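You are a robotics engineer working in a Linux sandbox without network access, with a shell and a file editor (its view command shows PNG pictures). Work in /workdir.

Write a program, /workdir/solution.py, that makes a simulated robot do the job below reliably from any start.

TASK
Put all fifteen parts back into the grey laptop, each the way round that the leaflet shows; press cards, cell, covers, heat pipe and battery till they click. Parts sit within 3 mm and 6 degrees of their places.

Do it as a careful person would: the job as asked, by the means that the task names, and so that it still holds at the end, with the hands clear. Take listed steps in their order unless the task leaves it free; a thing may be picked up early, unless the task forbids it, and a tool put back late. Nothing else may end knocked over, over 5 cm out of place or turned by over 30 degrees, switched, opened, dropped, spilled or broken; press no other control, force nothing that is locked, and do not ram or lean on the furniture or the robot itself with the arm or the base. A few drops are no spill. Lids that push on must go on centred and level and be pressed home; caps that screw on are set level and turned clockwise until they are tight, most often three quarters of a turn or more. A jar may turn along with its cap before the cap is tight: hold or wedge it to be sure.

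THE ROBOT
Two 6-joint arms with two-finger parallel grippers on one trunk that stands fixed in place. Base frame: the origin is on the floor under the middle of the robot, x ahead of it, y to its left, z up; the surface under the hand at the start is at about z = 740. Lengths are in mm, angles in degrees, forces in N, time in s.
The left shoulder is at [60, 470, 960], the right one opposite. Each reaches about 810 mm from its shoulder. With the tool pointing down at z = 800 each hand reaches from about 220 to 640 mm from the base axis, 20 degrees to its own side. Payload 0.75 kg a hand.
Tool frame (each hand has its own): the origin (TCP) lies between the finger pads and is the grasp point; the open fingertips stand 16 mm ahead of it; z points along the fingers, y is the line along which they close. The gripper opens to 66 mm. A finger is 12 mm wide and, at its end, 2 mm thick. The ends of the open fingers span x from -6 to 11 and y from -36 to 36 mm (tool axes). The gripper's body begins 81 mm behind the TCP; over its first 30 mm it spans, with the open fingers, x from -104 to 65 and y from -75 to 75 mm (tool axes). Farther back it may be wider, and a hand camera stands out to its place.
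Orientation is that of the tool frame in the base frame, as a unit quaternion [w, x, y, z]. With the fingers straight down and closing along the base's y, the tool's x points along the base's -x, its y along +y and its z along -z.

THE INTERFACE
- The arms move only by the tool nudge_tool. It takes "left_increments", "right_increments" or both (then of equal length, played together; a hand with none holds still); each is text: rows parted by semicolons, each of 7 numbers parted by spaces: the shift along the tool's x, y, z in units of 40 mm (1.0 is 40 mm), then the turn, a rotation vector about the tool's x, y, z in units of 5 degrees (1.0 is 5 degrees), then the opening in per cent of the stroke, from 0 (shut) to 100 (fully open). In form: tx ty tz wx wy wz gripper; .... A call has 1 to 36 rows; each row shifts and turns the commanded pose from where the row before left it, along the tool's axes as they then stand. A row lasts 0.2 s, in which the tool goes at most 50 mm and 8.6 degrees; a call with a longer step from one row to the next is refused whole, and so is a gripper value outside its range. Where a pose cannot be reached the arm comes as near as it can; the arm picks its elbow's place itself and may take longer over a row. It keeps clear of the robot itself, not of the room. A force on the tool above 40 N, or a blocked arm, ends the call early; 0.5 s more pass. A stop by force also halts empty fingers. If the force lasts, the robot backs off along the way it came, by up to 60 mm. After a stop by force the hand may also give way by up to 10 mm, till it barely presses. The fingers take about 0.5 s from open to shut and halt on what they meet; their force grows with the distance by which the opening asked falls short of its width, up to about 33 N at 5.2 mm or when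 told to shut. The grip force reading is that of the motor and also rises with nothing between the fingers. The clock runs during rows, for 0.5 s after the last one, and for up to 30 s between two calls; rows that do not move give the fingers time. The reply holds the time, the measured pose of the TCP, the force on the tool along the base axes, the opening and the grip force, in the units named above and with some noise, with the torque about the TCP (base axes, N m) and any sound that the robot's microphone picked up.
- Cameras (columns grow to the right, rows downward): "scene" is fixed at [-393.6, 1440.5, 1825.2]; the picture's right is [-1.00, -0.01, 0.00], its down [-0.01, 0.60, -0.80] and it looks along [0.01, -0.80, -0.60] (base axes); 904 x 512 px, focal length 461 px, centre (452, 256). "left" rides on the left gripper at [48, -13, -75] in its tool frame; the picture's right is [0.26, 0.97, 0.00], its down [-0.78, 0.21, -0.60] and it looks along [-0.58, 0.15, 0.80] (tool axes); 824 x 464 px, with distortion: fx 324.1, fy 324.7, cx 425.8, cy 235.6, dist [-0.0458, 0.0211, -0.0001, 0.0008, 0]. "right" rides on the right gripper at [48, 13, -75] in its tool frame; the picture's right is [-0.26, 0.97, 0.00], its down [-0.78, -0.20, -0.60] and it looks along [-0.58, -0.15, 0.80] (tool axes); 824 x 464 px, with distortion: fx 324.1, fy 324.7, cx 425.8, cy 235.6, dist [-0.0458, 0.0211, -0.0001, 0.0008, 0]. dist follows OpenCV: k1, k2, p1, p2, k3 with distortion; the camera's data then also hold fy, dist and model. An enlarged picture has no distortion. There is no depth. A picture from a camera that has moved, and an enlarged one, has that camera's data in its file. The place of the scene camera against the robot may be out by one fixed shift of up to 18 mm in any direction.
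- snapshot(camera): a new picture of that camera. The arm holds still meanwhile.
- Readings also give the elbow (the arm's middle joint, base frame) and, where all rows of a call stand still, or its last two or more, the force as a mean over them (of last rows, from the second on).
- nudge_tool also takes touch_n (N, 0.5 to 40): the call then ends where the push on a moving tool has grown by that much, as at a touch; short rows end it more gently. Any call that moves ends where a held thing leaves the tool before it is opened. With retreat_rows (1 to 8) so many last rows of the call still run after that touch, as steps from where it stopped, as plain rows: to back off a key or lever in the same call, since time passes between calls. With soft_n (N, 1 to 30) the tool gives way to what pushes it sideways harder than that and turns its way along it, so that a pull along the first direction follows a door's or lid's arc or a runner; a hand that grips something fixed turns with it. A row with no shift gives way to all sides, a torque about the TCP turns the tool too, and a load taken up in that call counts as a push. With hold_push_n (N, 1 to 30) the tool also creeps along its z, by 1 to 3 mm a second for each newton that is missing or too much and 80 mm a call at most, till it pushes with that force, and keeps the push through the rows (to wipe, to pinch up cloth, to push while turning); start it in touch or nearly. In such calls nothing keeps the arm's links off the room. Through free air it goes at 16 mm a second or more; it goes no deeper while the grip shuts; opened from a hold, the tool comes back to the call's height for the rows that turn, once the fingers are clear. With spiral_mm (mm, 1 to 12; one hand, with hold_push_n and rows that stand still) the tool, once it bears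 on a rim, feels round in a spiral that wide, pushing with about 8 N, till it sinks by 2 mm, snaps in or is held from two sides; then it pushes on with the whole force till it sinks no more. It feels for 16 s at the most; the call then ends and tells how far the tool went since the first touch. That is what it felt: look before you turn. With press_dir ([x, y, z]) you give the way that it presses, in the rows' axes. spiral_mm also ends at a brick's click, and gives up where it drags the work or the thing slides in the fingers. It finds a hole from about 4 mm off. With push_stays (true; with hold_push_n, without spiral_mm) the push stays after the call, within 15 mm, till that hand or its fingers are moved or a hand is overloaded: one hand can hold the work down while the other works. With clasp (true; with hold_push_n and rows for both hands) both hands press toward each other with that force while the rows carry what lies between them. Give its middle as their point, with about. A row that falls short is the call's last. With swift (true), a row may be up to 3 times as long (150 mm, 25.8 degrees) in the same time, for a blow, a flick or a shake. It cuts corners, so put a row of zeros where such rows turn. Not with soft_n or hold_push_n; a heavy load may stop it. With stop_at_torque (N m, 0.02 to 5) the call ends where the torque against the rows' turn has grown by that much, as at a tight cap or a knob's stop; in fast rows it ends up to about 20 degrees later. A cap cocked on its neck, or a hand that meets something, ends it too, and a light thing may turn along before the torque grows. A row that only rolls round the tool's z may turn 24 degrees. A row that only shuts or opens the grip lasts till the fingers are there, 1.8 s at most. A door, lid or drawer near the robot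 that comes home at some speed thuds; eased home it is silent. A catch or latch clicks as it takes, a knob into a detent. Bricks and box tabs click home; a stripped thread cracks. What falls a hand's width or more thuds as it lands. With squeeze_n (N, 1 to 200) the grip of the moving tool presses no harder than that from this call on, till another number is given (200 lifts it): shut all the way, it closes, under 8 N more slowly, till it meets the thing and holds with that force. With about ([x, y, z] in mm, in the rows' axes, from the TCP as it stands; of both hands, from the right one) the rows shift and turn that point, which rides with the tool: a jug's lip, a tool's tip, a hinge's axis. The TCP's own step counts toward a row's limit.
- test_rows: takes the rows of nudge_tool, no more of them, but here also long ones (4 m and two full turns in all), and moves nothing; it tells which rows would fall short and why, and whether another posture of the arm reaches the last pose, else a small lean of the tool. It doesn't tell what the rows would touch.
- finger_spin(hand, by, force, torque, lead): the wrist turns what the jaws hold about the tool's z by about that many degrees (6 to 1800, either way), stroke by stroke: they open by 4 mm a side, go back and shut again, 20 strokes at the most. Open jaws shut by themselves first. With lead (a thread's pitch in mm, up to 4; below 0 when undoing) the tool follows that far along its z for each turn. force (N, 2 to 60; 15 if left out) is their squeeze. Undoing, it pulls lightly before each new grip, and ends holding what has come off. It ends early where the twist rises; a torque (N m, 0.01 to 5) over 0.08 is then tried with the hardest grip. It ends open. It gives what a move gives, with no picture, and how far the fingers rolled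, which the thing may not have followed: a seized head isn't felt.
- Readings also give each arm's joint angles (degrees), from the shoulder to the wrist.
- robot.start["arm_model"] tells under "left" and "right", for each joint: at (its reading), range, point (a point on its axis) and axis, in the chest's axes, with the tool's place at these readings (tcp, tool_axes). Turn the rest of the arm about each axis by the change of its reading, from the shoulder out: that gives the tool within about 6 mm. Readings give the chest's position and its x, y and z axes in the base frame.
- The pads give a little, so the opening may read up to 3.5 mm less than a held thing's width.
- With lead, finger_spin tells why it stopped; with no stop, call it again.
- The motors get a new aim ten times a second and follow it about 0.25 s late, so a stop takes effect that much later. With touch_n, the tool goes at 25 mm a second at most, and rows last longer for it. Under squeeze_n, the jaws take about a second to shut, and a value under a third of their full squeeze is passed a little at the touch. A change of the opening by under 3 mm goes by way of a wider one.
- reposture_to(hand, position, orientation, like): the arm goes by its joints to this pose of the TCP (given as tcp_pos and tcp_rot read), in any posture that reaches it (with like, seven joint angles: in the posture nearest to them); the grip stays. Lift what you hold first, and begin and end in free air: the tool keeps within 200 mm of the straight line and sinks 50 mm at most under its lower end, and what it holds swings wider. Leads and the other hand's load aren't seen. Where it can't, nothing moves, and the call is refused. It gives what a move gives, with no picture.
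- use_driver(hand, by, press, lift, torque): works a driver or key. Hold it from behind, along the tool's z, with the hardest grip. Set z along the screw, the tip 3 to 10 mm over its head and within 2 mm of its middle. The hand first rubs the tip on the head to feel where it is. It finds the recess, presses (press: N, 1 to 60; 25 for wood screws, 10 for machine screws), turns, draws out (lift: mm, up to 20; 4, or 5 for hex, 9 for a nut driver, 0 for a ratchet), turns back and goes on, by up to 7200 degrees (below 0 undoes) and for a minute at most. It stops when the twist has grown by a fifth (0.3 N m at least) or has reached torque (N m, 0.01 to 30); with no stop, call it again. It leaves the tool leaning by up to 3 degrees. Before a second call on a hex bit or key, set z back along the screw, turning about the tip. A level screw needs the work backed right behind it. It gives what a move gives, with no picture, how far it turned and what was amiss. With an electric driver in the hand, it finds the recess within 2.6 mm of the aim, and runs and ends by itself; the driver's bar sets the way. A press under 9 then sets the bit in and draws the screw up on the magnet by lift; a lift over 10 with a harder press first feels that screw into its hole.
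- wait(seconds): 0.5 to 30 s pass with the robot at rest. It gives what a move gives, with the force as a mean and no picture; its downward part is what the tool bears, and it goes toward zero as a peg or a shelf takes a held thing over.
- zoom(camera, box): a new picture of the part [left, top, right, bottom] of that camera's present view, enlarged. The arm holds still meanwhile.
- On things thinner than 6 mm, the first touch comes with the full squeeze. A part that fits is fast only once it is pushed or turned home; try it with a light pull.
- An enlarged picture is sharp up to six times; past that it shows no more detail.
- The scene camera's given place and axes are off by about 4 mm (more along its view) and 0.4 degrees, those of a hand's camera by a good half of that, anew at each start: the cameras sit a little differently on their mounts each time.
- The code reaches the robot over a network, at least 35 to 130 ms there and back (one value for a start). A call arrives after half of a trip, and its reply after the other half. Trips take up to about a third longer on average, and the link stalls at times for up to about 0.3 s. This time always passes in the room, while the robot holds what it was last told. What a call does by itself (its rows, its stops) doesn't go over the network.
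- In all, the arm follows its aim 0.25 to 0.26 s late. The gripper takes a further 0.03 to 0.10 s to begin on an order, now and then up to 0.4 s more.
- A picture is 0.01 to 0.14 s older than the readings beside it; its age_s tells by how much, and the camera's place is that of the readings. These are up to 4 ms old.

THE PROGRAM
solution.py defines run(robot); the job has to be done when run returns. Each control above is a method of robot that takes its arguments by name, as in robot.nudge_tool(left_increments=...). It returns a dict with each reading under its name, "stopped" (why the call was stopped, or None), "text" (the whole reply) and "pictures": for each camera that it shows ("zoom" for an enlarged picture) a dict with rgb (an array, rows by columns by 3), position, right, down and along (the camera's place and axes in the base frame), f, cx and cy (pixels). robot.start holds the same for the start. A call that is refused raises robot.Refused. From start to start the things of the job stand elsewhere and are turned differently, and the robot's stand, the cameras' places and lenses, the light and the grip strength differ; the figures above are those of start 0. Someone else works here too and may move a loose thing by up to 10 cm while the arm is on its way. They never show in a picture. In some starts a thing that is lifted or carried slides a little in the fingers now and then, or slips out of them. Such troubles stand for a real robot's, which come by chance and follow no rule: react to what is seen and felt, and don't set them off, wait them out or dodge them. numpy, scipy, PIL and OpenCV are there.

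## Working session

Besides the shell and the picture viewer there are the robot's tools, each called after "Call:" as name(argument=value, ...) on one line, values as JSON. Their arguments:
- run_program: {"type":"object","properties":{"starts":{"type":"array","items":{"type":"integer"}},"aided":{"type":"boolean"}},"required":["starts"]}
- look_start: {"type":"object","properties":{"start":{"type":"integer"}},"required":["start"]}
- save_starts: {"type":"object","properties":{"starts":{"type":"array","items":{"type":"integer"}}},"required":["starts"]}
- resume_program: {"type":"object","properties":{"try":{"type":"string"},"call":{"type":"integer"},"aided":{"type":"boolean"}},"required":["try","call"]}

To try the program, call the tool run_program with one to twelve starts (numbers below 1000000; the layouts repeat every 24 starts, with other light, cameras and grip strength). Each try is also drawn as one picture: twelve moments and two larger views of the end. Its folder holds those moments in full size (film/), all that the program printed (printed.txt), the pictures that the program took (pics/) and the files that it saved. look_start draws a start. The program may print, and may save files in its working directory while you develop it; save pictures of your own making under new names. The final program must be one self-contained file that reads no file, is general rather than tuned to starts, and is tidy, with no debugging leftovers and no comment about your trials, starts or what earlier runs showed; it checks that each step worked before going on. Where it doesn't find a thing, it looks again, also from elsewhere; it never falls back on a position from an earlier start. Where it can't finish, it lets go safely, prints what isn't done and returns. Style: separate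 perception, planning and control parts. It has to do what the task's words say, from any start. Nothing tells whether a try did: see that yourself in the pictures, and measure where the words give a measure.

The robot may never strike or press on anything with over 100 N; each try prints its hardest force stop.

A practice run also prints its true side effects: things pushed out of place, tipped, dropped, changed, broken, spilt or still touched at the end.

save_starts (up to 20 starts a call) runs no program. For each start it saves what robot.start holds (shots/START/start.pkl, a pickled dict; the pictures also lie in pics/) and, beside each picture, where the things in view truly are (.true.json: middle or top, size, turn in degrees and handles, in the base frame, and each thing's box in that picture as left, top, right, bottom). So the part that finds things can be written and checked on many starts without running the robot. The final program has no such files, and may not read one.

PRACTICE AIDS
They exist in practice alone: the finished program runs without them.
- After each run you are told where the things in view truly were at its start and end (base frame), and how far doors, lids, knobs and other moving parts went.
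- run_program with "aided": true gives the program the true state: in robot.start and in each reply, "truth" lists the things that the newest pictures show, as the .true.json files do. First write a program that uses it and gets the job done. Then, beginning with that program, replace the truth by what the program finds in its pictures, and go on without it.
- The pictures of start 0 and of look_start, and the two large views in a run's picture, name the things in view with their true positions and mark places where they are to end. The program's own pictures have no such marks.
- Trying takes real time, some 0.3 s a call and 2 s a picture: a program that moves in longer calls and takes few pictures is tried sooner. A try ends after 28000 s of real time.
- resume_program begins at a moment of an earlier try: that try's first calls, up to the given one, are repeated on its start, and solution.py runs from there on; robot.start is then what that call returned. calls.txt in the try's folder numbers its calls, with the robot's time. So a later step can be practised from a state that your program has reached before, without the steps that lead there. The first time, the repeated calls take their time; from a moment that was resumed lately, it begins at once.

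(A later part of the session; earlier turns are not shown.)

```bash
cd /workdir && cat src/00_head.py src/10_models.py src/20_kin.py
```

```text
"""Refit the fifteen parts of an opened laptop with a two-armed robot.

Layout: geometry, models, perception, planning, control, the job.
Lengths are in mm and angles in degrees. A pose is a 4x4 matrix; a_b maps frame b into frame a.
"""
import contextlib
import functools
import itertools
import math
from dataclasses import dataclass, replace

import cv2
import numpy as np
import scipy.fft
from scipy.optimize import least_squares
from scipy.spatial.transform import Rotation
from scipy.stats import qmc


class Trouble(Exception):
    """A step did not work out."""


# ---------------------------------------------------------------- geometry

def pose(position=(0, 0, 0), rotation=None):
    matrix = np.eye(4)
    matrix[:3, 3] = position
    if rotation is not None:
        matrix[:3, :3] = rotation
    return matrix


def shift(x=0.0, y=0.0, z=0.0):
    return pose((x, y, z))


def turn(x=0.0, y=0.0, z=0.0):
    """The pose that turns by the rotation vector (x, y, z)."""
    return pose(rotation=Rotation.from_rotvec([x, y, z], degrees=True).as_matrix())


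def inv(a):
    return pose(-a[:3, :3].T @ a[:3, 3], a[:3, :3].T)


def apply(a, points):
    return np.asarray(points, float) @ a[:3, :3].T + a[:3, 3]


def apply_each(poses, points):
    """The points as moved by one pose, or by each of many."""
    return points @ poses[..., :3, :3].swapaxes(-1, -2) + poses[..., None, :3, 3]


def rotvec(a):
    return Rotation.from_matrix(a[:3, :3]).as_rotvec(degrees=True)


def yaw_of(a):
    return np.degrees(np.arctan2(a[1, 0] - a[0, 1], a[0, 0] + a[1, 1]))


def tilt_of(a):
    return np.degrees(np.arccos(np.clip(a[2, 2], -1, 1)))


def levelled(a):
    return shift(*a[:3, 3]) @ turn(z=yaw_of(a))


def wrap(angle, period=360.0):
    return (angle + period / 2) % period - period / 2


def norm(vector):
    return float(np.linalg.norm(vector))


# ---------------------------------------------------------------- models

BLACK, GREY, PALE, WHITE = (44, 44, 46), (120, 122, 125), (178, 178, 174), (215, 215, 218)
GOLD, ORANGE, RED, COPPER = (180, 155, 75), (205, 135, 48), (168, 58, 54), (182, 116, 74)
GREEN, DARK_GREEN, BLUE, NAVY = (56, 106, 71), (48, 77, 58), (35, 72, 124), (48, 78, 130)


@dataclass
class Prism:
    """An upright piece of one colour with a convex, anticlockwise outline."""
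    outline: np.ndarray
    low: float
    high: float
    colour: tuple
    border: str = 'edge'    # or 'line' for a thin pale line round it, or None if it is not to be traced

    def corners(self):
        return np.vstack([np.c_[self.outline, np.full(len(self.outline), z)] for z in (self.high, self.low)])

    def moved(self, by):
        outline = apply(levelled(by), np.c_[self.outline, np.zeros(len(self.outline))])[:, :2]
        return Prism(outline, self.low + by[2, 3], self.high + by[2, 3], self.colour, self.border)


def block(x0, x1, y0, y1, low, high, colour, border='edge'):
    (x0, x1), (y0, y1) = sorted((x0, x1)), sorted((y0, y1))
    return Prism(np.array([[x0, y0], [x1, y0], [x1, y1], [x0, y1]], float), low, high, colour, border)


def disc(x, y, radius, low, high, colour, border='edge'):
    angles = np.linspace(0, 2 * np.pi, int(8 + 2 * radius), endpoint=False)
    return Prism(np.c_[x + radius * np.cos(angles), y + radius * np.sin(angles)], low, high, colour, border)


def strip(line, width, low, high, colour):
    """The prisms of a band that follows a line of points."""
    line = np.array(line, float)
    steps = np.diff(line, axis=0)
    normals = steps[:, ::-1] * [-1, 1] / np.linalg.norm(steps, axis=1, keepdims=True)
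    before, after = np.vstack([normals[:1], normals]), np.vstack([normals, normals[-1:]])
    out = width / 2 * (before + after) / (1 + (before * after).sum(1, keepdims=True))
    return [Prism(np.array([line[k] - out[k], line[k + 1] - out[k + 1], line[k + 1] + out[k + 1], line[k] + out[k]]),
                  low, high, colour) for k in range(len(steps))]


@dataclass
class Hold:
    """Two opposite sides by which a part can be gripped."""
    width: float
    span: float             # how far from their middle
    height: float           # of the fingertips over the part's foot
    heading: float = 0.0    # the direction in which the sides run
    middle: tuple = (0.0, 0.0)
    cost: float = 0.0


@dataclass(eq=False)
class Model:
    """A thing's shape in its own frame: x to the right and y away as it lies in the laptop, z up from its foot."""
    name: str
    size: tuple
    prisms: list
    holds: tuple = ()
    period: float = 360.0    # the turn after which it looks the same; 0 if it is round
    repeat: tuple = ()       # the step by which a pattern on it repeats

    @property
    def radius(self):
        return math.hypot(*self.size[:2]) / 2


TOUCHPAD = Model('touchpad', (96, 54, 4), [
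    block(-48, 48, -27, 27, 0, 2.4, DARK_GREEN), block(-28.6, 28.6, -21.5, 21.5, 2.4, 2.41, DARK_GREEN, 'line'),
    block(-11.2, 11.2, 14.8, 20, 2.4, 3.8, WHITE), block(-9.05, 9.05, 20, 27, 2.4, 3.7, ORANGE),
    block(-38.8, -30.45, -4.15, 4.15, 2.4, 3.2, BLACK)], [Hold(54, 28, -0.8)])
SPEAKER = Model('speaker', (24, 62, 10), [
    block(-11.8, 11.8, -31, 31, 0, 9.6, BLACK), block(-8.05, 8.05, -17.2, 17.2, 9.6, 10.6, GREY),
    *[disc(0, y, 4.25, 9.6, 10.7, (70, 108, 185)) for y in (-25.3, 25.3)]],
    [Hold(24, 12, 4, 90), Hold(62, 0, 4, cost=4)], 180)
FAN = Model('fan', (54, 54, 9), [
    Prism(np.array([[-20, -27], [20, -27], [25, -25], [27, -20], [27, 27], [-27, 27], [-27, -20], [-25, -25]], float),
          0, 8.8, BLACK),
    block(-25.15, 25.15, 21.5, 26.6, 8.8, 9, ORANGE), disc(0, -2.05, 19.45, 9, 9.1, BLACK, 'line'),
    disc(0, -2.05, 9, 9.1, 9.2, (185, 198, 208))], [Hold(54, 0, 4), Hold(54, 0, 4, 90)])
MEMORY = Model('memory module', (70, 30, 4), [
    block(-35, 35, -15, 15, 0, 2.4, GREEN), block(-34.3, 34.3, 11.2, 15, 2.4, 2.5, GOLD),
    block(-31.2, -21.15, -11, 7.1, 2.4, 3.6, BLACK), block(-18.1, -8.05, -11, 7.1, 2.4, 3.6, BLACK),
    block(-4, 32.25, -11.05, 7, 3.8, 3.9, WHITE)], [Hold(30, 20, -1)])
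PORT_BOARD = Model('port board', (44, 30, 8), [
    block(-22, 22, -15, 15, 0, 2.4, RED), block(-16.65, -7.65, -4.5, 4.5, 2.4, 3.4, BLACK),
    *[block(6.5, 21.4, s * 1.05, s * 13.95, 2.4, 8.1, (150, 150, 148)) for s in (-1, 1)]],
    [Hold(30, 6, -1), Hold(44, 0, -1, 90)])
WIRELESS = Model('wireless card', (30, 22, 4), [
    block(-15, 15, -11, 11, 0, 2.4, (190, 186, 172)), block(-12.25, 8.3, -9.3, 9.3, 2.4, 4.2, WHITE),
    block(11.15, 15, -10.1, 10.1, 2.4, 2.5, (182, 170, 125))], [Hold(22, 0, -1), Hold(30, 0, -1, 90)])
CELL = Model('clock cell', (20, 20, 3.2), [disc(0, 0, 10, 0, 3.2, (140, 141, 142))], [Hold(20, 0, -1)], 0)
DRIVE = Model('drive card', (80, 22, 4), [
    block(-40, 40, -11, 11, 0, 2.4, BLACK), block(-37.05, 15.2, -9.6, 9.6, 3.9, 4, WHITE),
    block(36.5, 40, -10.3, 10.3, 2.4, 2.5, GOLD)], [Hold(22, 10, -1, middle=(-4, 0))])
SHIELD = Model('shield', (160, 40, 8), [
    block(-80, 80, -20, 20, 0, 8, PALE),
    *[disc(6.4 * k, y, 0.9, 8, 8.01, BLACK) for k in range(-11, 12) for y in (-10, 0, 10)]],
    [Hold(40, 50, 3)], 180, (6.4, 0))
SPREADER = Model('heat spreader', (66, 22, 5), [
    block(-33, 33, -11, 11, 0, 5, (10, 35, 80)),
    *[block(-33, 33, y - 1, y + 1, 5, 5.01, BLUE) for y in (-10, -5, 0, 5, 10)]], [Hold(22, 10, 0)], 180, (0, 5))
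PIPE_LINE = [(30.2, 0), (40.2, 3), (66.7, 24), (77.7, 27.6), (146, 27.6)]
HEAT_PIPE = Model('heat pipe', (293, 52, 10), [
    block(-22, 22, -18, 18, 0, 3, COPPER),
    *strip([(-x, y) for x, y in PIPE_LINE[::-1]] + PIPE_LINE, 9.7, 4.6, 8.2, COPPER)],
    [Hold(36, 6, -0.8), Hold(10, 26, 4, cost=1)])
BATTERY = Model('battery', (196, 56, 9), [
    block(-98.4, 98.4, -28, 28, 0, 8.8, BLACK), block(-15.15, 15.15, 18.7, 27.8, 8.8, 9.3, RED),
    block(35.55, 89.65, -21.7, 9.25, 8.8, 8.9, (195, 197, 198))], [Hold(56, 0, 3)])

FLOOR, PAD = -2.3, 1.95
LAPTOP = Model('laptop', (340, 241, 20), [
    block(-165, 165, -112, 112, FLOOR, FLOOR, (190, 190, 200), None),
    block(-167.1, 167.1, -32.7, 34.5, FLOOR, 0, NAVY), block(-86.6, 86.6, 30, 109.3, FLOOR, 0, NAVY),
    block(-48, 48, -97, -43, FLOOR, FLOOR + 0.1, (62, 62, 64)), block(-15, 15, -39.7, -33.7, FLOOR, 3.6, RED),
    block(-15, 15, 64, 90, 0, 0.5, (55, 135, 85)), block(-8.1, 8.1, 71.3, 82.6, 0.5, 1.1, (160, 162, 168)),
    block(-143, -66.6, -21.65, -9.7, 0, PAD, BLACK), block(-71.1, -66.75, -21.4, -9.9, PAD, PAD + 0.1, GOLD),
    block(33.3, 59.4, -21.65, -9.7, 0, PAD, BLACK), block(54.8, 59.1, -21.4, -9.9, PAD, PAD + 0.1, GOLD),
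    disc(-14.1, -15.6, 8.15, 0, PAD, BLACK), block(122, 162, -19.6, 0.5, 0, PAD, BLACK),
    *[prism for s in (-1, 1) for prism in (
        disc(s * 121, 64.85, 18.9, FLOOR, FLOOR + 0.1, BLACK),
        block(s * 129, s * 145, -92, -52, FLOOR, FLOOR + 0.1, BLACK),
        block(s * 62.4, s * 96.9, -92.2, -45.9, FLOOR, 2.4, GREY),
        block(s * 6.35, s * 72.3, 18.65, 38.7, 0, PAD, BLACK),
        block(s * 9.1, s * 69.5, 38.7, 42.7, PAD, PAD + 0.1, GOLD))]],
    [Hold(4, 20, -0.5, middle=(x, -116.5)) for x in (-95, 95)])

LAPTOP_RIM = [block(-170, 170, s * 114.5, s * 119, FLOOR, 11, GREY) for s in (-1, 1)] + [
    block(s * 165, s * 170, -120, 120, FLOOR, 11, GREY) for s in (-1, 1)]
# The room to leave for the pen cup and the calendar that stand behind the laptop.
NEIGHBOURS = [block(-440, -315, 300, 420, 0, 150, GREY),
              Prism(np.array([[323, 322], [461, 285], [492, 400], [354, 437]]), 0, 160, GREY)]


@dataclass(eq=False)
class Bay:
    """A part's place in the laptop."""
    model: Model
    seat: np.ndarray        # the pose of the part there, in the laptop's frame
    guides: list            # the posts that stand round it
    clicks: bool = True     # whether a catch takes the part


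def corner_guides(x, y, half_x, half_y, length, top):
    return [block(x + a * (half_x - length), x + a * (half_x + 3), y + b * (half_y - length), y + b * (half_y + 3),
                  FLOOR, top, GREY) for a in (-1, 1) for b in (-1, 1)]


def cornered_bay(model, x, y, z, length, top, clicks=True):
    return Bay(model, shift(x, y, z), corner_guides(x, y, model.size[0] / 2, model.size[1] / 2, length, top), clicks)


BAYS = [    # in the leaflet's order
    cornered_bay(SPEAKER, -137, -72.4, FLOOR, 6, 1.6, False), cornered_bay(SPEAKER, 137, -72.4, FLOOR, 6, 1.6, False),
    cornered_bay(TOUCHPAD, 0, -70, FLOOR, 6, 1.6, False),
    cornered_bay(FAN, -121, 66.7, FLOOR, 13.5, 1.6, False), cornered_bay(FAN, 121, 66.7, FLOOR, 13.5, 1.6, False),
    cornered_bay(MEMORY, -39.3, 28.7, PAD, 4, 4.3), cornered_bay(MEMORY, 39.3, 28.7, PAD, 4, 4.3),
    cornered_bay(PORT_BOARD, 142, -9.6, PAD, 3.5, 4.3),
    cornered_bay(WIRELESS, 46.35, -15.7, PAD, 3.5, 4.3),
    Bay(CELL, shift(-14.1, -15.6, PAD), corner_guides(-14.1, -15.6, 8.5, 6, 1, 4.3)),
    cornered_bay(DRIVE, -104.7, -15.7, PAD, 3.5, 4.3),
    cornered_bay(SHIELD, 0, 28.7, 0, 6, 4),
    Bay(SPREADER, shift(-108.7, -15.7, 6.7), corner_guides(-108.7, -15.7, 25, 12, 2, 9)),
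    Bay(HEAT_PIPE, shift(0, 77, PAD), corner_guides(0, 77, 22, 18, 6, 4.5)),
    cornered_bay(BATTERY, 0, -70, 2.6, 9, 6.3)]

STROKE = 66.0
# One finger as two convex pieces, in the tool's frame with the gripper shut.
FINGER_BLADE = np.array([[9.1, 0, 15.1], [9.1, 1.55, 15.3], [-0.9, 0, 15.1], [-0.9, 1.4, 15.3], [20.9, 4.9, -40.7],
                         [20.6, 23, -38.7], [-29.8, 7.4, -75], [-29, 24, -75], [20, 24, -75], [20, 8, -75]])
FINGER_ROOT = np.array([[x, y, z] for y in (6, 22.5) for x, z in
                        ((21, -41), (26.6, -45), (32.6, -51), (35, -59), (32.6, -67), (27.6, -77), (8, -77))])


def finger_pieces(gap, pieces=(FINGER_BLADE, FINGER_ROOT)):
    return [(piece + [0, gap / 2, 0]) * [1, side, 1] for piece in pieces for side in (-1, 1)]

# ---------------------------------------------------------------- kinematics

UPPER_ARM, UPPER_ARM_BEND, FOREARM, HAND = 305.94, 11.31, 300.0, 199.8
SHOULDER = {'left': np.array([60.0, 470.0, 960.0]), 'right': np.array([60.0, -470.0, 960.0])}
SENSE = {'left': -1.0, 'right': 1.0}
LOWEST_JOINTS = np.array([-120.0, -80.0, 24.0, -140.0, 14.0, -174.0])
HIGHEST_JOINTS = np.array([120.0, 67.0, 170.0, 140.0, 120.0, 174.0])


def about_y(angle):
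    c, s = math.cos(math.radians(angle)), math.sin(math.radians(angle))
    return np.array([[c, 0, s], [0, 1, 0], [-s, 0, c]])


def about_z(angle):
    c, s = math.cos(math.radians(angle)), math.sin(math.radians(angle))
    return np.array([[c, -s, 0], [s, c, 0], [0, 0, 1]])


def forward(side, q):
    """The tool's pose at the joint angles q."""
    sense = SENSE[side]
    waist = about_z(sense * q[0])
    upper, fore = waist @ about_y(q[1] + UPPER_ARM_BEND), waist @ about_y(q[1] + q[2])
    tool = fore @ about_z(sense * q[3]) @ about_y(q[4]) @ about_z(sense * q[5])
    return pose(SHOULDER[side] + UPPER_ARM * upper[:, 2] + FOREARM * fore[:, 2] + HAND * tool[:, 2], tool)


def inverse(side, tool):
    """The joint angles (elbow up, wrist bent down) for one or many poses of the tool; stretched out beyond reach."""
    sense = SENSE[side]
    x, y, z = (tool[..., :3, 3] - HAND * tool[..., :3, 2] - SHOULDER[side]).T
    cosine = (x * x + y * y + z * z - UPPER_ARM ** 2 - FOREARM ** 2) / (2 * UPPER_ARM * FOREARM)
    bend = np.arccos(np.clip(cosine, -1, 1))
    waist = np.arctan2(y, x)
    upper = np.arctan2(np.hypot(x, y), z) - np.arctan2(FOREARM * np.sin(bend), UPPER_ARM + FOREARM * np.cos(bend))
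    along_x, along_y, up = tool.T[:3, :3].swapaxes(0, 1)
    out, aside = np.cos(waist) * along_x + np.sin(waist) * along_y, np.cos(waist) * along_y - np.sin(waist) * along_x
    below = np.cos(upper + bend) * out - np.sin(upper + bend) * up
    ahead = np.sin(upper + bend) * out + np.cos(upper + bend) * up
    angles = np.degrees([sense * waist, upper, bend, sense * np.arctan2(aside[2], below[2]),
                         np.arccos(ahead[2].clip(-1, 1)), sense * np.arctan2(ahead[1], -ahead[0])])
    return angles.T + [0, -UPPER_ARM_BEND, UPPER_ARM_BEND, 0, 0, 0]


def facing(heading, pitch):
    """A downward tool with its camera toward heading, leaning so that the camera rises with pitch."""
    return pose(rotation=about_z(heading) @ np.diag([1.0, -1.0, -1.0]) @ about_y(pitch))
```

```bash
cd /workdir && cat src/40_scene.py src/50_plan.py
```

```text
# ---------------------------------------------------------------- perception: the scene

TABLE, BOARD, LAPTOP_LEVEL, PEDESTAL = 740.0, 745.0, 751.3, 752.0
WORKPLACE = (590, 330)    # how far to the side of the laptop, and before or behind it, a part of it may lie
TRUSTED = 0.55            # the share of its edges from which a thing counts as seen
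LEAFLET_HALF, LEAFLET_RISE, LEAFLET_LEAN = 213.0, 257.0, 153.0


@dataclass(eq=False)
class Part:
    model: Model
    pose: np.ndarray
    inspected: bool = False    # whether it was tried in its bay as it lies now


def backing(model, sighting):
    """How well the edges in a picture bear out a sighting; not at all if too little of the part is in view."""
    return sighting.support * (sighting.length > 0.45 * min(sum(model.size[:2]), 150) and tilt_of(sighting.pose) < 50)


def trusted(model, sighting):
    if backing(model, sighting) < TRUSTED:
        raise Trouble(f'the {model.name} is not where it should be')
    return sighting.pose


def merit(view, model, sighting):
    """How well a sighting matches the model in shape and colour: a true one comes to 0.5 or more."""
    return backing(model, sighting) - colour_error(view, model.prisms, sighting.pose)


def twin_turns(model):
    """The turns after which a part's outline looks the same though the part does not."""
    return np.arange(0, model.period or 1, 360 if model is HEAT_PIPE else 90 if model.size[0] == model.size[1] else 180)


def fit_part(view, model, guess, spread, reach):
    """Like fit; a pattern on the part can hold a fit some steps off, so the next steps are tried as well."""
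    best = fit(view, model.prisms, guess, spread, reach)
    for way in (-1, 1) if model.repeat and best.support > 0.5 else ():
        step = shift(*np.multiply(way, model.repeat))
        while backing(model, other := fit(view, model.prisms, best.pose @ step, spread, 1.5)) > best.support + 0.015:
            best = other
    return best


def search(view, model, plane, extent, count):
    """The things on a plane that look most like a part, as (merit, sighting)."""
    turns, reach = twin_turns(model), float(np.clip(model.radius / 5, 4, 18))
    spread, found = (7, 7, 4, 3, 3, 5) if model.period else (3, 3, 3, 1, 1, 1), []
    for guess in candidates(view, model, plane, extent, model.period / len(turns) / 2, count):
        sightings = [fit_part(view, model, guess, spread, reach)]
        if sightings[0].support > 0.3:
            sightings += [fit_part(view, model, guess @ turn(z=angle), spread, reach) for angle in turns[1:]]
            sightings += [fit_part(view, model, rough.pose, (4, 4, 4, 5, 5, 2), 5)
                          for rough in sightings if model.period and 0.45 < rough.support < 0.85]
        found.append(max(((merit(view, model, s), s) for s in sightings), key=lambda pair: pair[0]))
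    return found


def sight(view, model, guess, doubt):
    """Measure a part that lies within about doubt (mm) of the guess and is seldom tilted from it."""
    def near(start, within):
        swing = min(5.0, 1 + np.degrees(within / model.radius))
        steady = fit_part(view, model, start, (within, within, min(within, 3), 0.7, 0.7, swing), 2.5 * within)
        if not model.period or steady.support > 0.93:
            return steady
        tilted = fit_part(view, model, steady.pose, (2, 2, 3, 5, 5, swing), 5)
        return tilted if backing(model, tilted) > backing(model, steady) + 0.06 else steady

    best = near(guess, doubt)
    if backing(model, best) < 0.8 and doubt > 2:
        others = [near(start, 2.5) for start in candidates(view, model, guess, (4 * doubt, 4 * doubt), 15, 2)]
        best = max([best] + others, key=lambda sighting: backing(model, sighting) + 0.05 * (sighting is best))
    return best


def sight_held(view, model, held):
    """Measure a part in the hand, where it can only have slid and swung between the pads."""
    closing, best = np.abs(held[1, :3]), Sighting(view.tool @ held)
    for slide, swing in ((1.5, 2.0), (6.0, 10.0)):
        spread = (np.r_[slide - (slide - 0.7) * closing, 1.2 + swing * closing] if model.period
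                  else (slide, 0.5, 1, 1, 1, 1))
        seen = fit_part(view, model, view.tool @ held, spread, 3 * slide)
        if backing(model, seen) > backing(model, best) + 0.1:
            best = seen
        if backing(model, best) > 0.8:
            break
    return best


def identify(view, model, guess):
    """The pose of a part near the guess, whichever way round it lies, or None."""
    sightings = [sight(view, model, guess @ turn(z=angle), 5) for angle in twin_turns(model)]
    value, best = max(((merit(view, model, s), s) for s in sightings), key=lambda pair: pair[0])
    return best.pose if value > 0.5 else None


def overlap(a, b):
    """Whether the middle of either part lies within the other."""
    return any((np.abs(apply(inv(one.pose), other.pose[:3, 3])[:2]) < np.array(one.model.size[:2]) / 2).all()
               for one, other in ((a, b), (b, a)))


def find_laptop(view, around, prisms=LAPTOP.prisms, extent=(200, 200), swing=25, covers=()):
    model = Model('laptop', LAPTOP.size, prisms)
    guesses = candidates(view, model, around, extent, swing, 3) or [around]
    return max((fit(view, prisms, guess, (20, 20, 20, 5, 5, 5), 10, covers) for guess in guesses),
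               key=lambda sighting: sighting.support)


def find_leaflet(views, world_laptop):
    """The pose of the middle of the leaflet's lower edge: a pale sheet that leans back behind the laptop."""
    across, up = np.linspace(-LEAFLET_HALF, LEAFLET_HALF, 20), np.linspace(20, 120, 8)
    slope = np.array([0, LEAFLET_LEAN, LEAFLET_RISE]) / math.hypot(LEAFLET_LEAN, LEAFLET_RISE)
    inside = [[x, 0, 0] + 8 * slope for x in across]
    outside = [[x, -12, 0] for x in across]
    for way, height in itertools.product((-1, 1), up):
        inside.append([way * (LEAFLET_HALF - 8), 0, 0] + height * slope)
        outside.append([way * (LEAFLET_HALF + 12), 0, 0] + height * slope)
    feet = np.array([[x, y, TABLE - LAPTOP_LEVEL] for x in range(-160, 161, 5) for y in range(150, 281, 5)])
    scores = np.zeros(len(feet))
    for view in views:
        least, most = view.image.min(2), view.image.max(2)
        pale = np.where(view.hidden, np.nan, least / (most + 5) * np.minimum(least / 110, 1)).astype(np.float32)
        a, b = (sample(pale, view.pixels(world_laptop, feet[:, None] + points), beyond=(np.nan,))
                for points in (inside, outside))
        scores += np.nansum(a - b, axis=1)
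    return world_laptop @ shift(*feet[cv2.blur(scores.reshape(65, -1), (3, 3)).argmax()])


class Scene:
    """What is known of the laptop, the parts in it and the parts that are still loose."""

    def __init__(self, laptop):
        self.laptop = laptop
        self.first_place = self.level
        self.leaflet = self.level @ shift(0, 175, TABLE - LAPTOP_LEVEL)
        self.loose, self.seated = [], {}    # seated: for each filled bay, the part's pose in the laptop's frame
        self.doubted = []                   # finds that could not be picked up

    def surroundings(self):
        """The corners of the blocks to keep clear of behind the laptop: its neighbours, and the leaflet in steps."""
        steps = [block(-LEAFLET_HALF - 6, LEAFLET_HALF + 6, share * LEAFLET_LEAN - 6, 200,
                       0, (share + 0.03) * LEAFLET_RISE, WHITE) for share in np.arange(0, 1, 0.03)]
        return ([apply(self.first_place, prism.corners()) for prism in NEIGHBOURS]
                + [apply(self.leaflet, step.corners()) for step in steps])

    @property
    def level(self):
        """The laptop's pose on the level table; the measured one carries the errors of the arm that saw it."""
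        return shift(*self.laptop[:2, 3], LAPTOP_LEVEL) @ turn(z=yaw_of(self.laptop))

    def settled(self, measured):
        """A part's measured pose as it counts for planning."""
        if self.in_laptop(measured[:3, 3]):
            return self.level @ inv(self.laptop) @ measured
        return shift(*measured[:2, 3], np.clip(measured[2, 3] + 2, TABLE, PEDESTAL)) @ turn(z=yaw_of(measured))

    def laptop_prisms(self):
        return LAPTOP.prisms + [prism.moved(lying) for bay, lying in self.seated.items() for prism in bay.model.prisms]

    def missing(self, model):
        """How many parts of a kind are neither seated nor known to lie somewhere."""
        return (sum(bay.model is model and bay not in self.seated for bay in BAYS)
                - sum(part.model is model for part in self.loose))

    def wanted(self):
        """The kinds of part that are missing."""
        return [model for model in dict.fromkeys(bay.model for bay in BAYS) if self.missing(model) > 0]

    def in_laptop(self, position):
        return (np.abs(apply(inv(self.laptop), position)[:2]) < np.array(LAPTOP.size[:2]) / 2).all()

    def covers(self):
        return [(part.model, part.pose) for part in self.loose if self.in_laptop(part.pose[:3, 3])]

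    def track_laptop(self, view, covers):
        """Measure the laptop anew in a close picture."""
        seen = fit(view, self.laptop_prisms(), self.level, (3, 3, 2, 0.5, 0.5, 0.8), 9, covers + self.covers())
        unmoved = norm(seen.pose[:3, 3] - self.laptop[:3, 3]) < 3
        if seen.support < (0.75 * TRUSTED if unmoved else TRUSTED) or seen.length < 60:
            raise Trouble('the laptop is not where it should be')
        self.laptop = seen.pose

    def credit(self, part):
        """What a part's place adds to the merit of its sighting: the leaflet's pictures of parts are not to count."""
        u, v, _ = apply(inv(self.leaflet), part.pose[:3, 3])
        remote = (np.abs(apply(inv(self.laptop), part.pose[:3, 3])[:2]) > WORKPLACE).any()
        if remote or (abs(u) < LEAFLET_HALF and v > 15):
            return -1.0
        return -0.07 * sum(other.model is part.model and overlap(part, other) for other in self.doubted)

    def discover(self, views, models):
        """Add the missing parts of these kinds that the pictures show."""
        found = []
        for view, model in itertools.product(views, models):
            eye, ahead = view.camera[:3, 3], view.camera[:3, :3] @ np.linalg.inv(view.lens) @ [412, 230, 1]
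            middle = eye + ahead * (BOARD - eye[2]) / ahead[2]
            plane = shift(*middle[:2], BOARD + 2) @ turn(z=np.degrees(np.arctan2(view.camera[1, 0], view.camera[0, 0])))
            reach = np.minimum(norm(middle - eye) / view.lens[0, 0] * np.array([412, 260]), 450)
            for value, sighting in search(view, model, plane, reach, 2 + 2 * self.missing(model)):
                part = Part(model, self.settled(sighting.pose))
                value += self.credit(part)
                if value > (0.58 if model.period else 0.66) and sighting.length > 0.9 * sum(model.size[:2]):
                    found.append((value * sighting.length ** 0.25, part))
        taken = [Part(bay.model, self.laptop @ lying) for bay, lying in self.seated.items()]
        for _, part in sorted(found, key=lambda pair: -pair[0]):
            if (self.missing(part.model) > 0 and not any(overlap(part, other) for other in self.loose)
                    and not any(overlap(part, other) and other.model is part.model for other in taken)):
                self.loose.append(part)

# ---------------------------------------------------------------- planning: postures and paths

PLATFORM_FRONT, PLATFORM_TOP, BASE_RADIUS = 174.0, 855.0, 100.0    # the robot's own body, with the room it keeps
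# Points on the gripper's body, the block opposite its camera, the camera and the wrist, in the tool's frame.
GRIPPER = np.array([[x, y, z] for xs, ys, zs in (
    ((-35, -2, 30), np.linspace(-75, 75, 11), (-81, -111)), ((-104, -85, -60), (-24, -8, 8, 24), (-81, -125)),
    ((50, 70), np.linspace(-38, 38, 6), (-72, -125)), ((-45, 45), (-45, 45), (-200,)))
    for x in xs for y in ys for z in zs], float)
FINGER_SKIN = np.array([[x, y, 15.2 - back] for back in (0, 2, 5, 10, 20, 35) for y in (0, 1.5 + 0.38 * back)
                        for x in np.linspace(-0.9 - 0.32 * back, 9.1 + 0.21 * back, 5)])
FINGERTIP = FINGER_BLADE[[2, 0]]    # the two corners of a tip, the second on the camera's side
CARRYING_ROOM = 16.0
FOLD = np.array([0, -0.5, 1, 0, -0.5, 0])    # the change of the joints that draws the hand in


def leeway(q):
    """How far each joint is from its nearer limit."""
    return np.minimum(q - LOWEST_JOINTS, HIGHEST_JOINTS - q)


def strain(side, tools):
    """What poses of the tool cost the arm; infinite where it cannot take them or those just above them."""
    room = np.minimum(leeway(inverse(side, tools)), leeway(inverse(side, shift(z=25) @ tools)))
    costs = ((1 - room / 12).clip(0) + 3 * (1 - room / 2).clip(0)).sum(-1)
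    return np.where(room.min(-1) < 0, math.inf, costs)


def pose_error(tool, goal, point):
    """The shift of a point of the tool and the turn, in the base's axes, that take the tool to the goal."""
    return np.r_[apply(goal, point) - apply(tool, point), rotvec(goal @ inv(tool))]


def jacobian(side, q, point):
    tool = forward(side, q)
    return np.array([pose_error(tool, forward(side, q + 0.01 * axis), point) for axis in np.eye(6)]).T / 0.01


def nearest_posture(side, tool, near, point):
    """The posture for a pose of the tool; at the arm's limits the tool leans so that the point still gets there."""
    q = inverse(side, tool)
    if leeway(q).min() >= 0 and abs(q[5] - near[5]) < 120:
        return q
    return least_squares(lambda q: pose_error(forward(side, q), tool, point) * [1, 1, 1, 0.2, 0.2, 0.6],
                         np.clip(near, LOWEST_JOINTS, HIGHEST_JOINTS), bounds=(LOWEST_JOINTS, HIGHEST_JOINTS)).x


def bearing(side, point):
    """The direction from an arm's shoulder to a point."""
    return math.degrees(math.atan2(point[1] - SHOULDER[side][1], point[0] - SHOULDER[side][0]))


def stretch(points):
    """How far points are from the nearer shoulder, seen from above."""
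    return np.min([np.linalg.norm((points - shoulder)[..., :2], axis=-1) for shoulder in SHOULDER.values()], axis=0)


def viewpoint(side, mount, target, distance, heading):
    """A posture that shows target in the part of the picture above the fingers, from as steeply as it can."""
    upright = facing(heading, 16.0) @ shift(*-apply(mount, distance * np.array([0, -0.33, 0.94])))
    outward = bearing(side, target)
    for lean in (0, -10, 10, -20, 20, -30, -40):
        tool = shift(*target) @ turn(z=outward) @ turn(y=lean) @ turn(z=-outward) @ upright
        q = inverse(side, tool)
        if leeway(q).min() >= 0 and stretch(apply(tool, GRIPPER)).min() > BASE_RADIUS + 10:
            return q
    return None


def spaced(side, start, end, step):
    """Joint angles from start (left out) to end, so close that the tool goes step mm at most between them."""
    for count in itertools.count(1):
        path = np.linspace(start, end, count + 1)
        tools = [forward(side, q) for q in path]
        moves = (inv(a) @ b for a, b in zip(tools, tools[1:]))
        if all(norm(move[:3, 3]) <= step and norm(rotvec(move)) <= step * 0.18 for move in moves):
            return list(path[1:])


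def raised(side, q, height):
    """The posture with the hand so much higher, by the shoulder alone."""
    reach = norm(forward(side, q)[:2, 3] - SHOULDER[side][:2])
    return q - np.eye(6)[1] * np.degrees(height / reach)


class Relief:
    """The heights of everything that the hands could meet, on a millimetre grid."""
    CORNER, CELLS = np.array([0, -850]), np.array([1100, 1700])

    def __init__(self, scene, without=None):
        self.heights = np.full(self.CELLS[::-1], TABLE - 10, np.float32)
        self.firm = np.zeros(self.CELLS[::-1], np.uint8)    # where a part could be laid on top
        posts = LAPTOP_RIM + [post for bay in BAYS for post in bay.guides]
        shapes = [(apply(scene.level, prism.corners()), 1) for prism in scene.laptop_prisms()]
        shapes += [(apply(scene.level, post.corners()), 0) for post in posts]
        shapes += [(apply(part.pose, prism.corners()), 0) for part in scene.loose if part is not without
                   for prism in part.model.prisms]
        shapes += [(corners, 0) for corners in scene.surroundings()]
        for corners, firm in sorted(shapes, key=lambda shape: shape[0][:, 2].max()):
            paint(self.heights, corners[:, :2] - self.CORNER, float(corners[:, 2].max()))
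            paint(self.firm, corners[:, :2] - self.CORNER, firm)
        self.near = cv2.dilate(self.heights, np.ones((3, 3)))
        self.around = np.maximum(cv2.dilate(self.heights, np.ones((17, 17))), PEDESTAL)
        self.around[:, :int(PLATFORM_FRONT - self.CORNER[0])] = PLATFORM_TOP
        for x, y, z in SHOULDER.values():
            paint(self.around, disc(x, y, BASE_RADIUS, 0, 0, GREY).outline - self.CORNER, z + 100)

    def under(self, grid, points):
        cells = np.clip(np.round(points[..., :2]).astype(int) - self.CORNER, 0, self.CELLS - 1)
        return grid[cells[..., 1], cells[..., 0]]

    def room(self, heights, points):
        return (points[..., 2] - self.under(heights, points)).min(-1)

    def finger_room(self, tools, opening):
        return self.room(self.near, apply_each(tools, np.vstack(finger_pieces(opening, [FINGER_SKIN]))))

    def crowding(self, tools, opening, width=None):
        """What it costs to have the hand at poses and to shut it there to a width; infinite if it hits something."""
        fingers, body = self.finger_room(tools, opening), self.room(self.around, apply_each(tools, GRIPPER))
        costs = (0.8 - fingers).clip(0) + 6 * (-1 - fingers).clip(0) + (9 - body).clip(0) / 3
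        if width:
            shutting = np.minimum(self.finger_room(tools, width + 1), self.finger_room(tools, (width + opening) / 2))
            costs += 8 * (np.minimum(fingers, 0.5) - shutting - 0.5).clip(0)
        return np.where((fingers < -2.5) | (body < 3), math.inf, costs)

    def reach_costs(self, side, tools, opening, width=None):
        """Strain and crowding together, for many poses of the tool."""
        costs = strain(side, tools)
        costs[costs < math.inf] += self.crowding(tools[costs < math.inf], opening, width)
        return costs


def route(side, start, end, relief, load, step):
    """A low path between two postures that keeps the hand and its load (points in the tool's frame) clear."""
    points, plain = np.vstack([GRIPPER, load]), np.array([start] + spaced(side, start, end, step))
    arch = np.sin(np.linspace(0, np.pi, len(plain))).clip(0) ** 0.6
    options = []
    for fold in (0, 12, 25, 45, -15):
        path = np.clip(plain + fold * arch[:, None] * FOLD, LOWEST_JOINTS, HIGHEST_JOINTS)
        lifts = np.zeros(len(path))
        for k, q in enumerate(path):
            while lifts[k] < 400 and relief.room(
                    relief.around, apply(forward(side, raised(side, q, lifts[k])), points)) < CARRYING_ROOM:
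                lifts[k] += 4 + lifts[k] / 10
        lifts = np.max([np.r_[lifts[1:], 0], lifts, np.r_[0, lifts[:-1]]], axis=0)
        lifts = np.minimum(np.maximum.accumulate(lifts), np.maximum.accumulate(lifts[::-1])[::-1])
        options.append((lifts.max() + abs(fold), [raised(side, q, lift) for q, lift in zip(path, lifts)]))
        if lifts.max() < 25:
            break
    return min(options, key=lambda option: option[0])[1] + [end]
```

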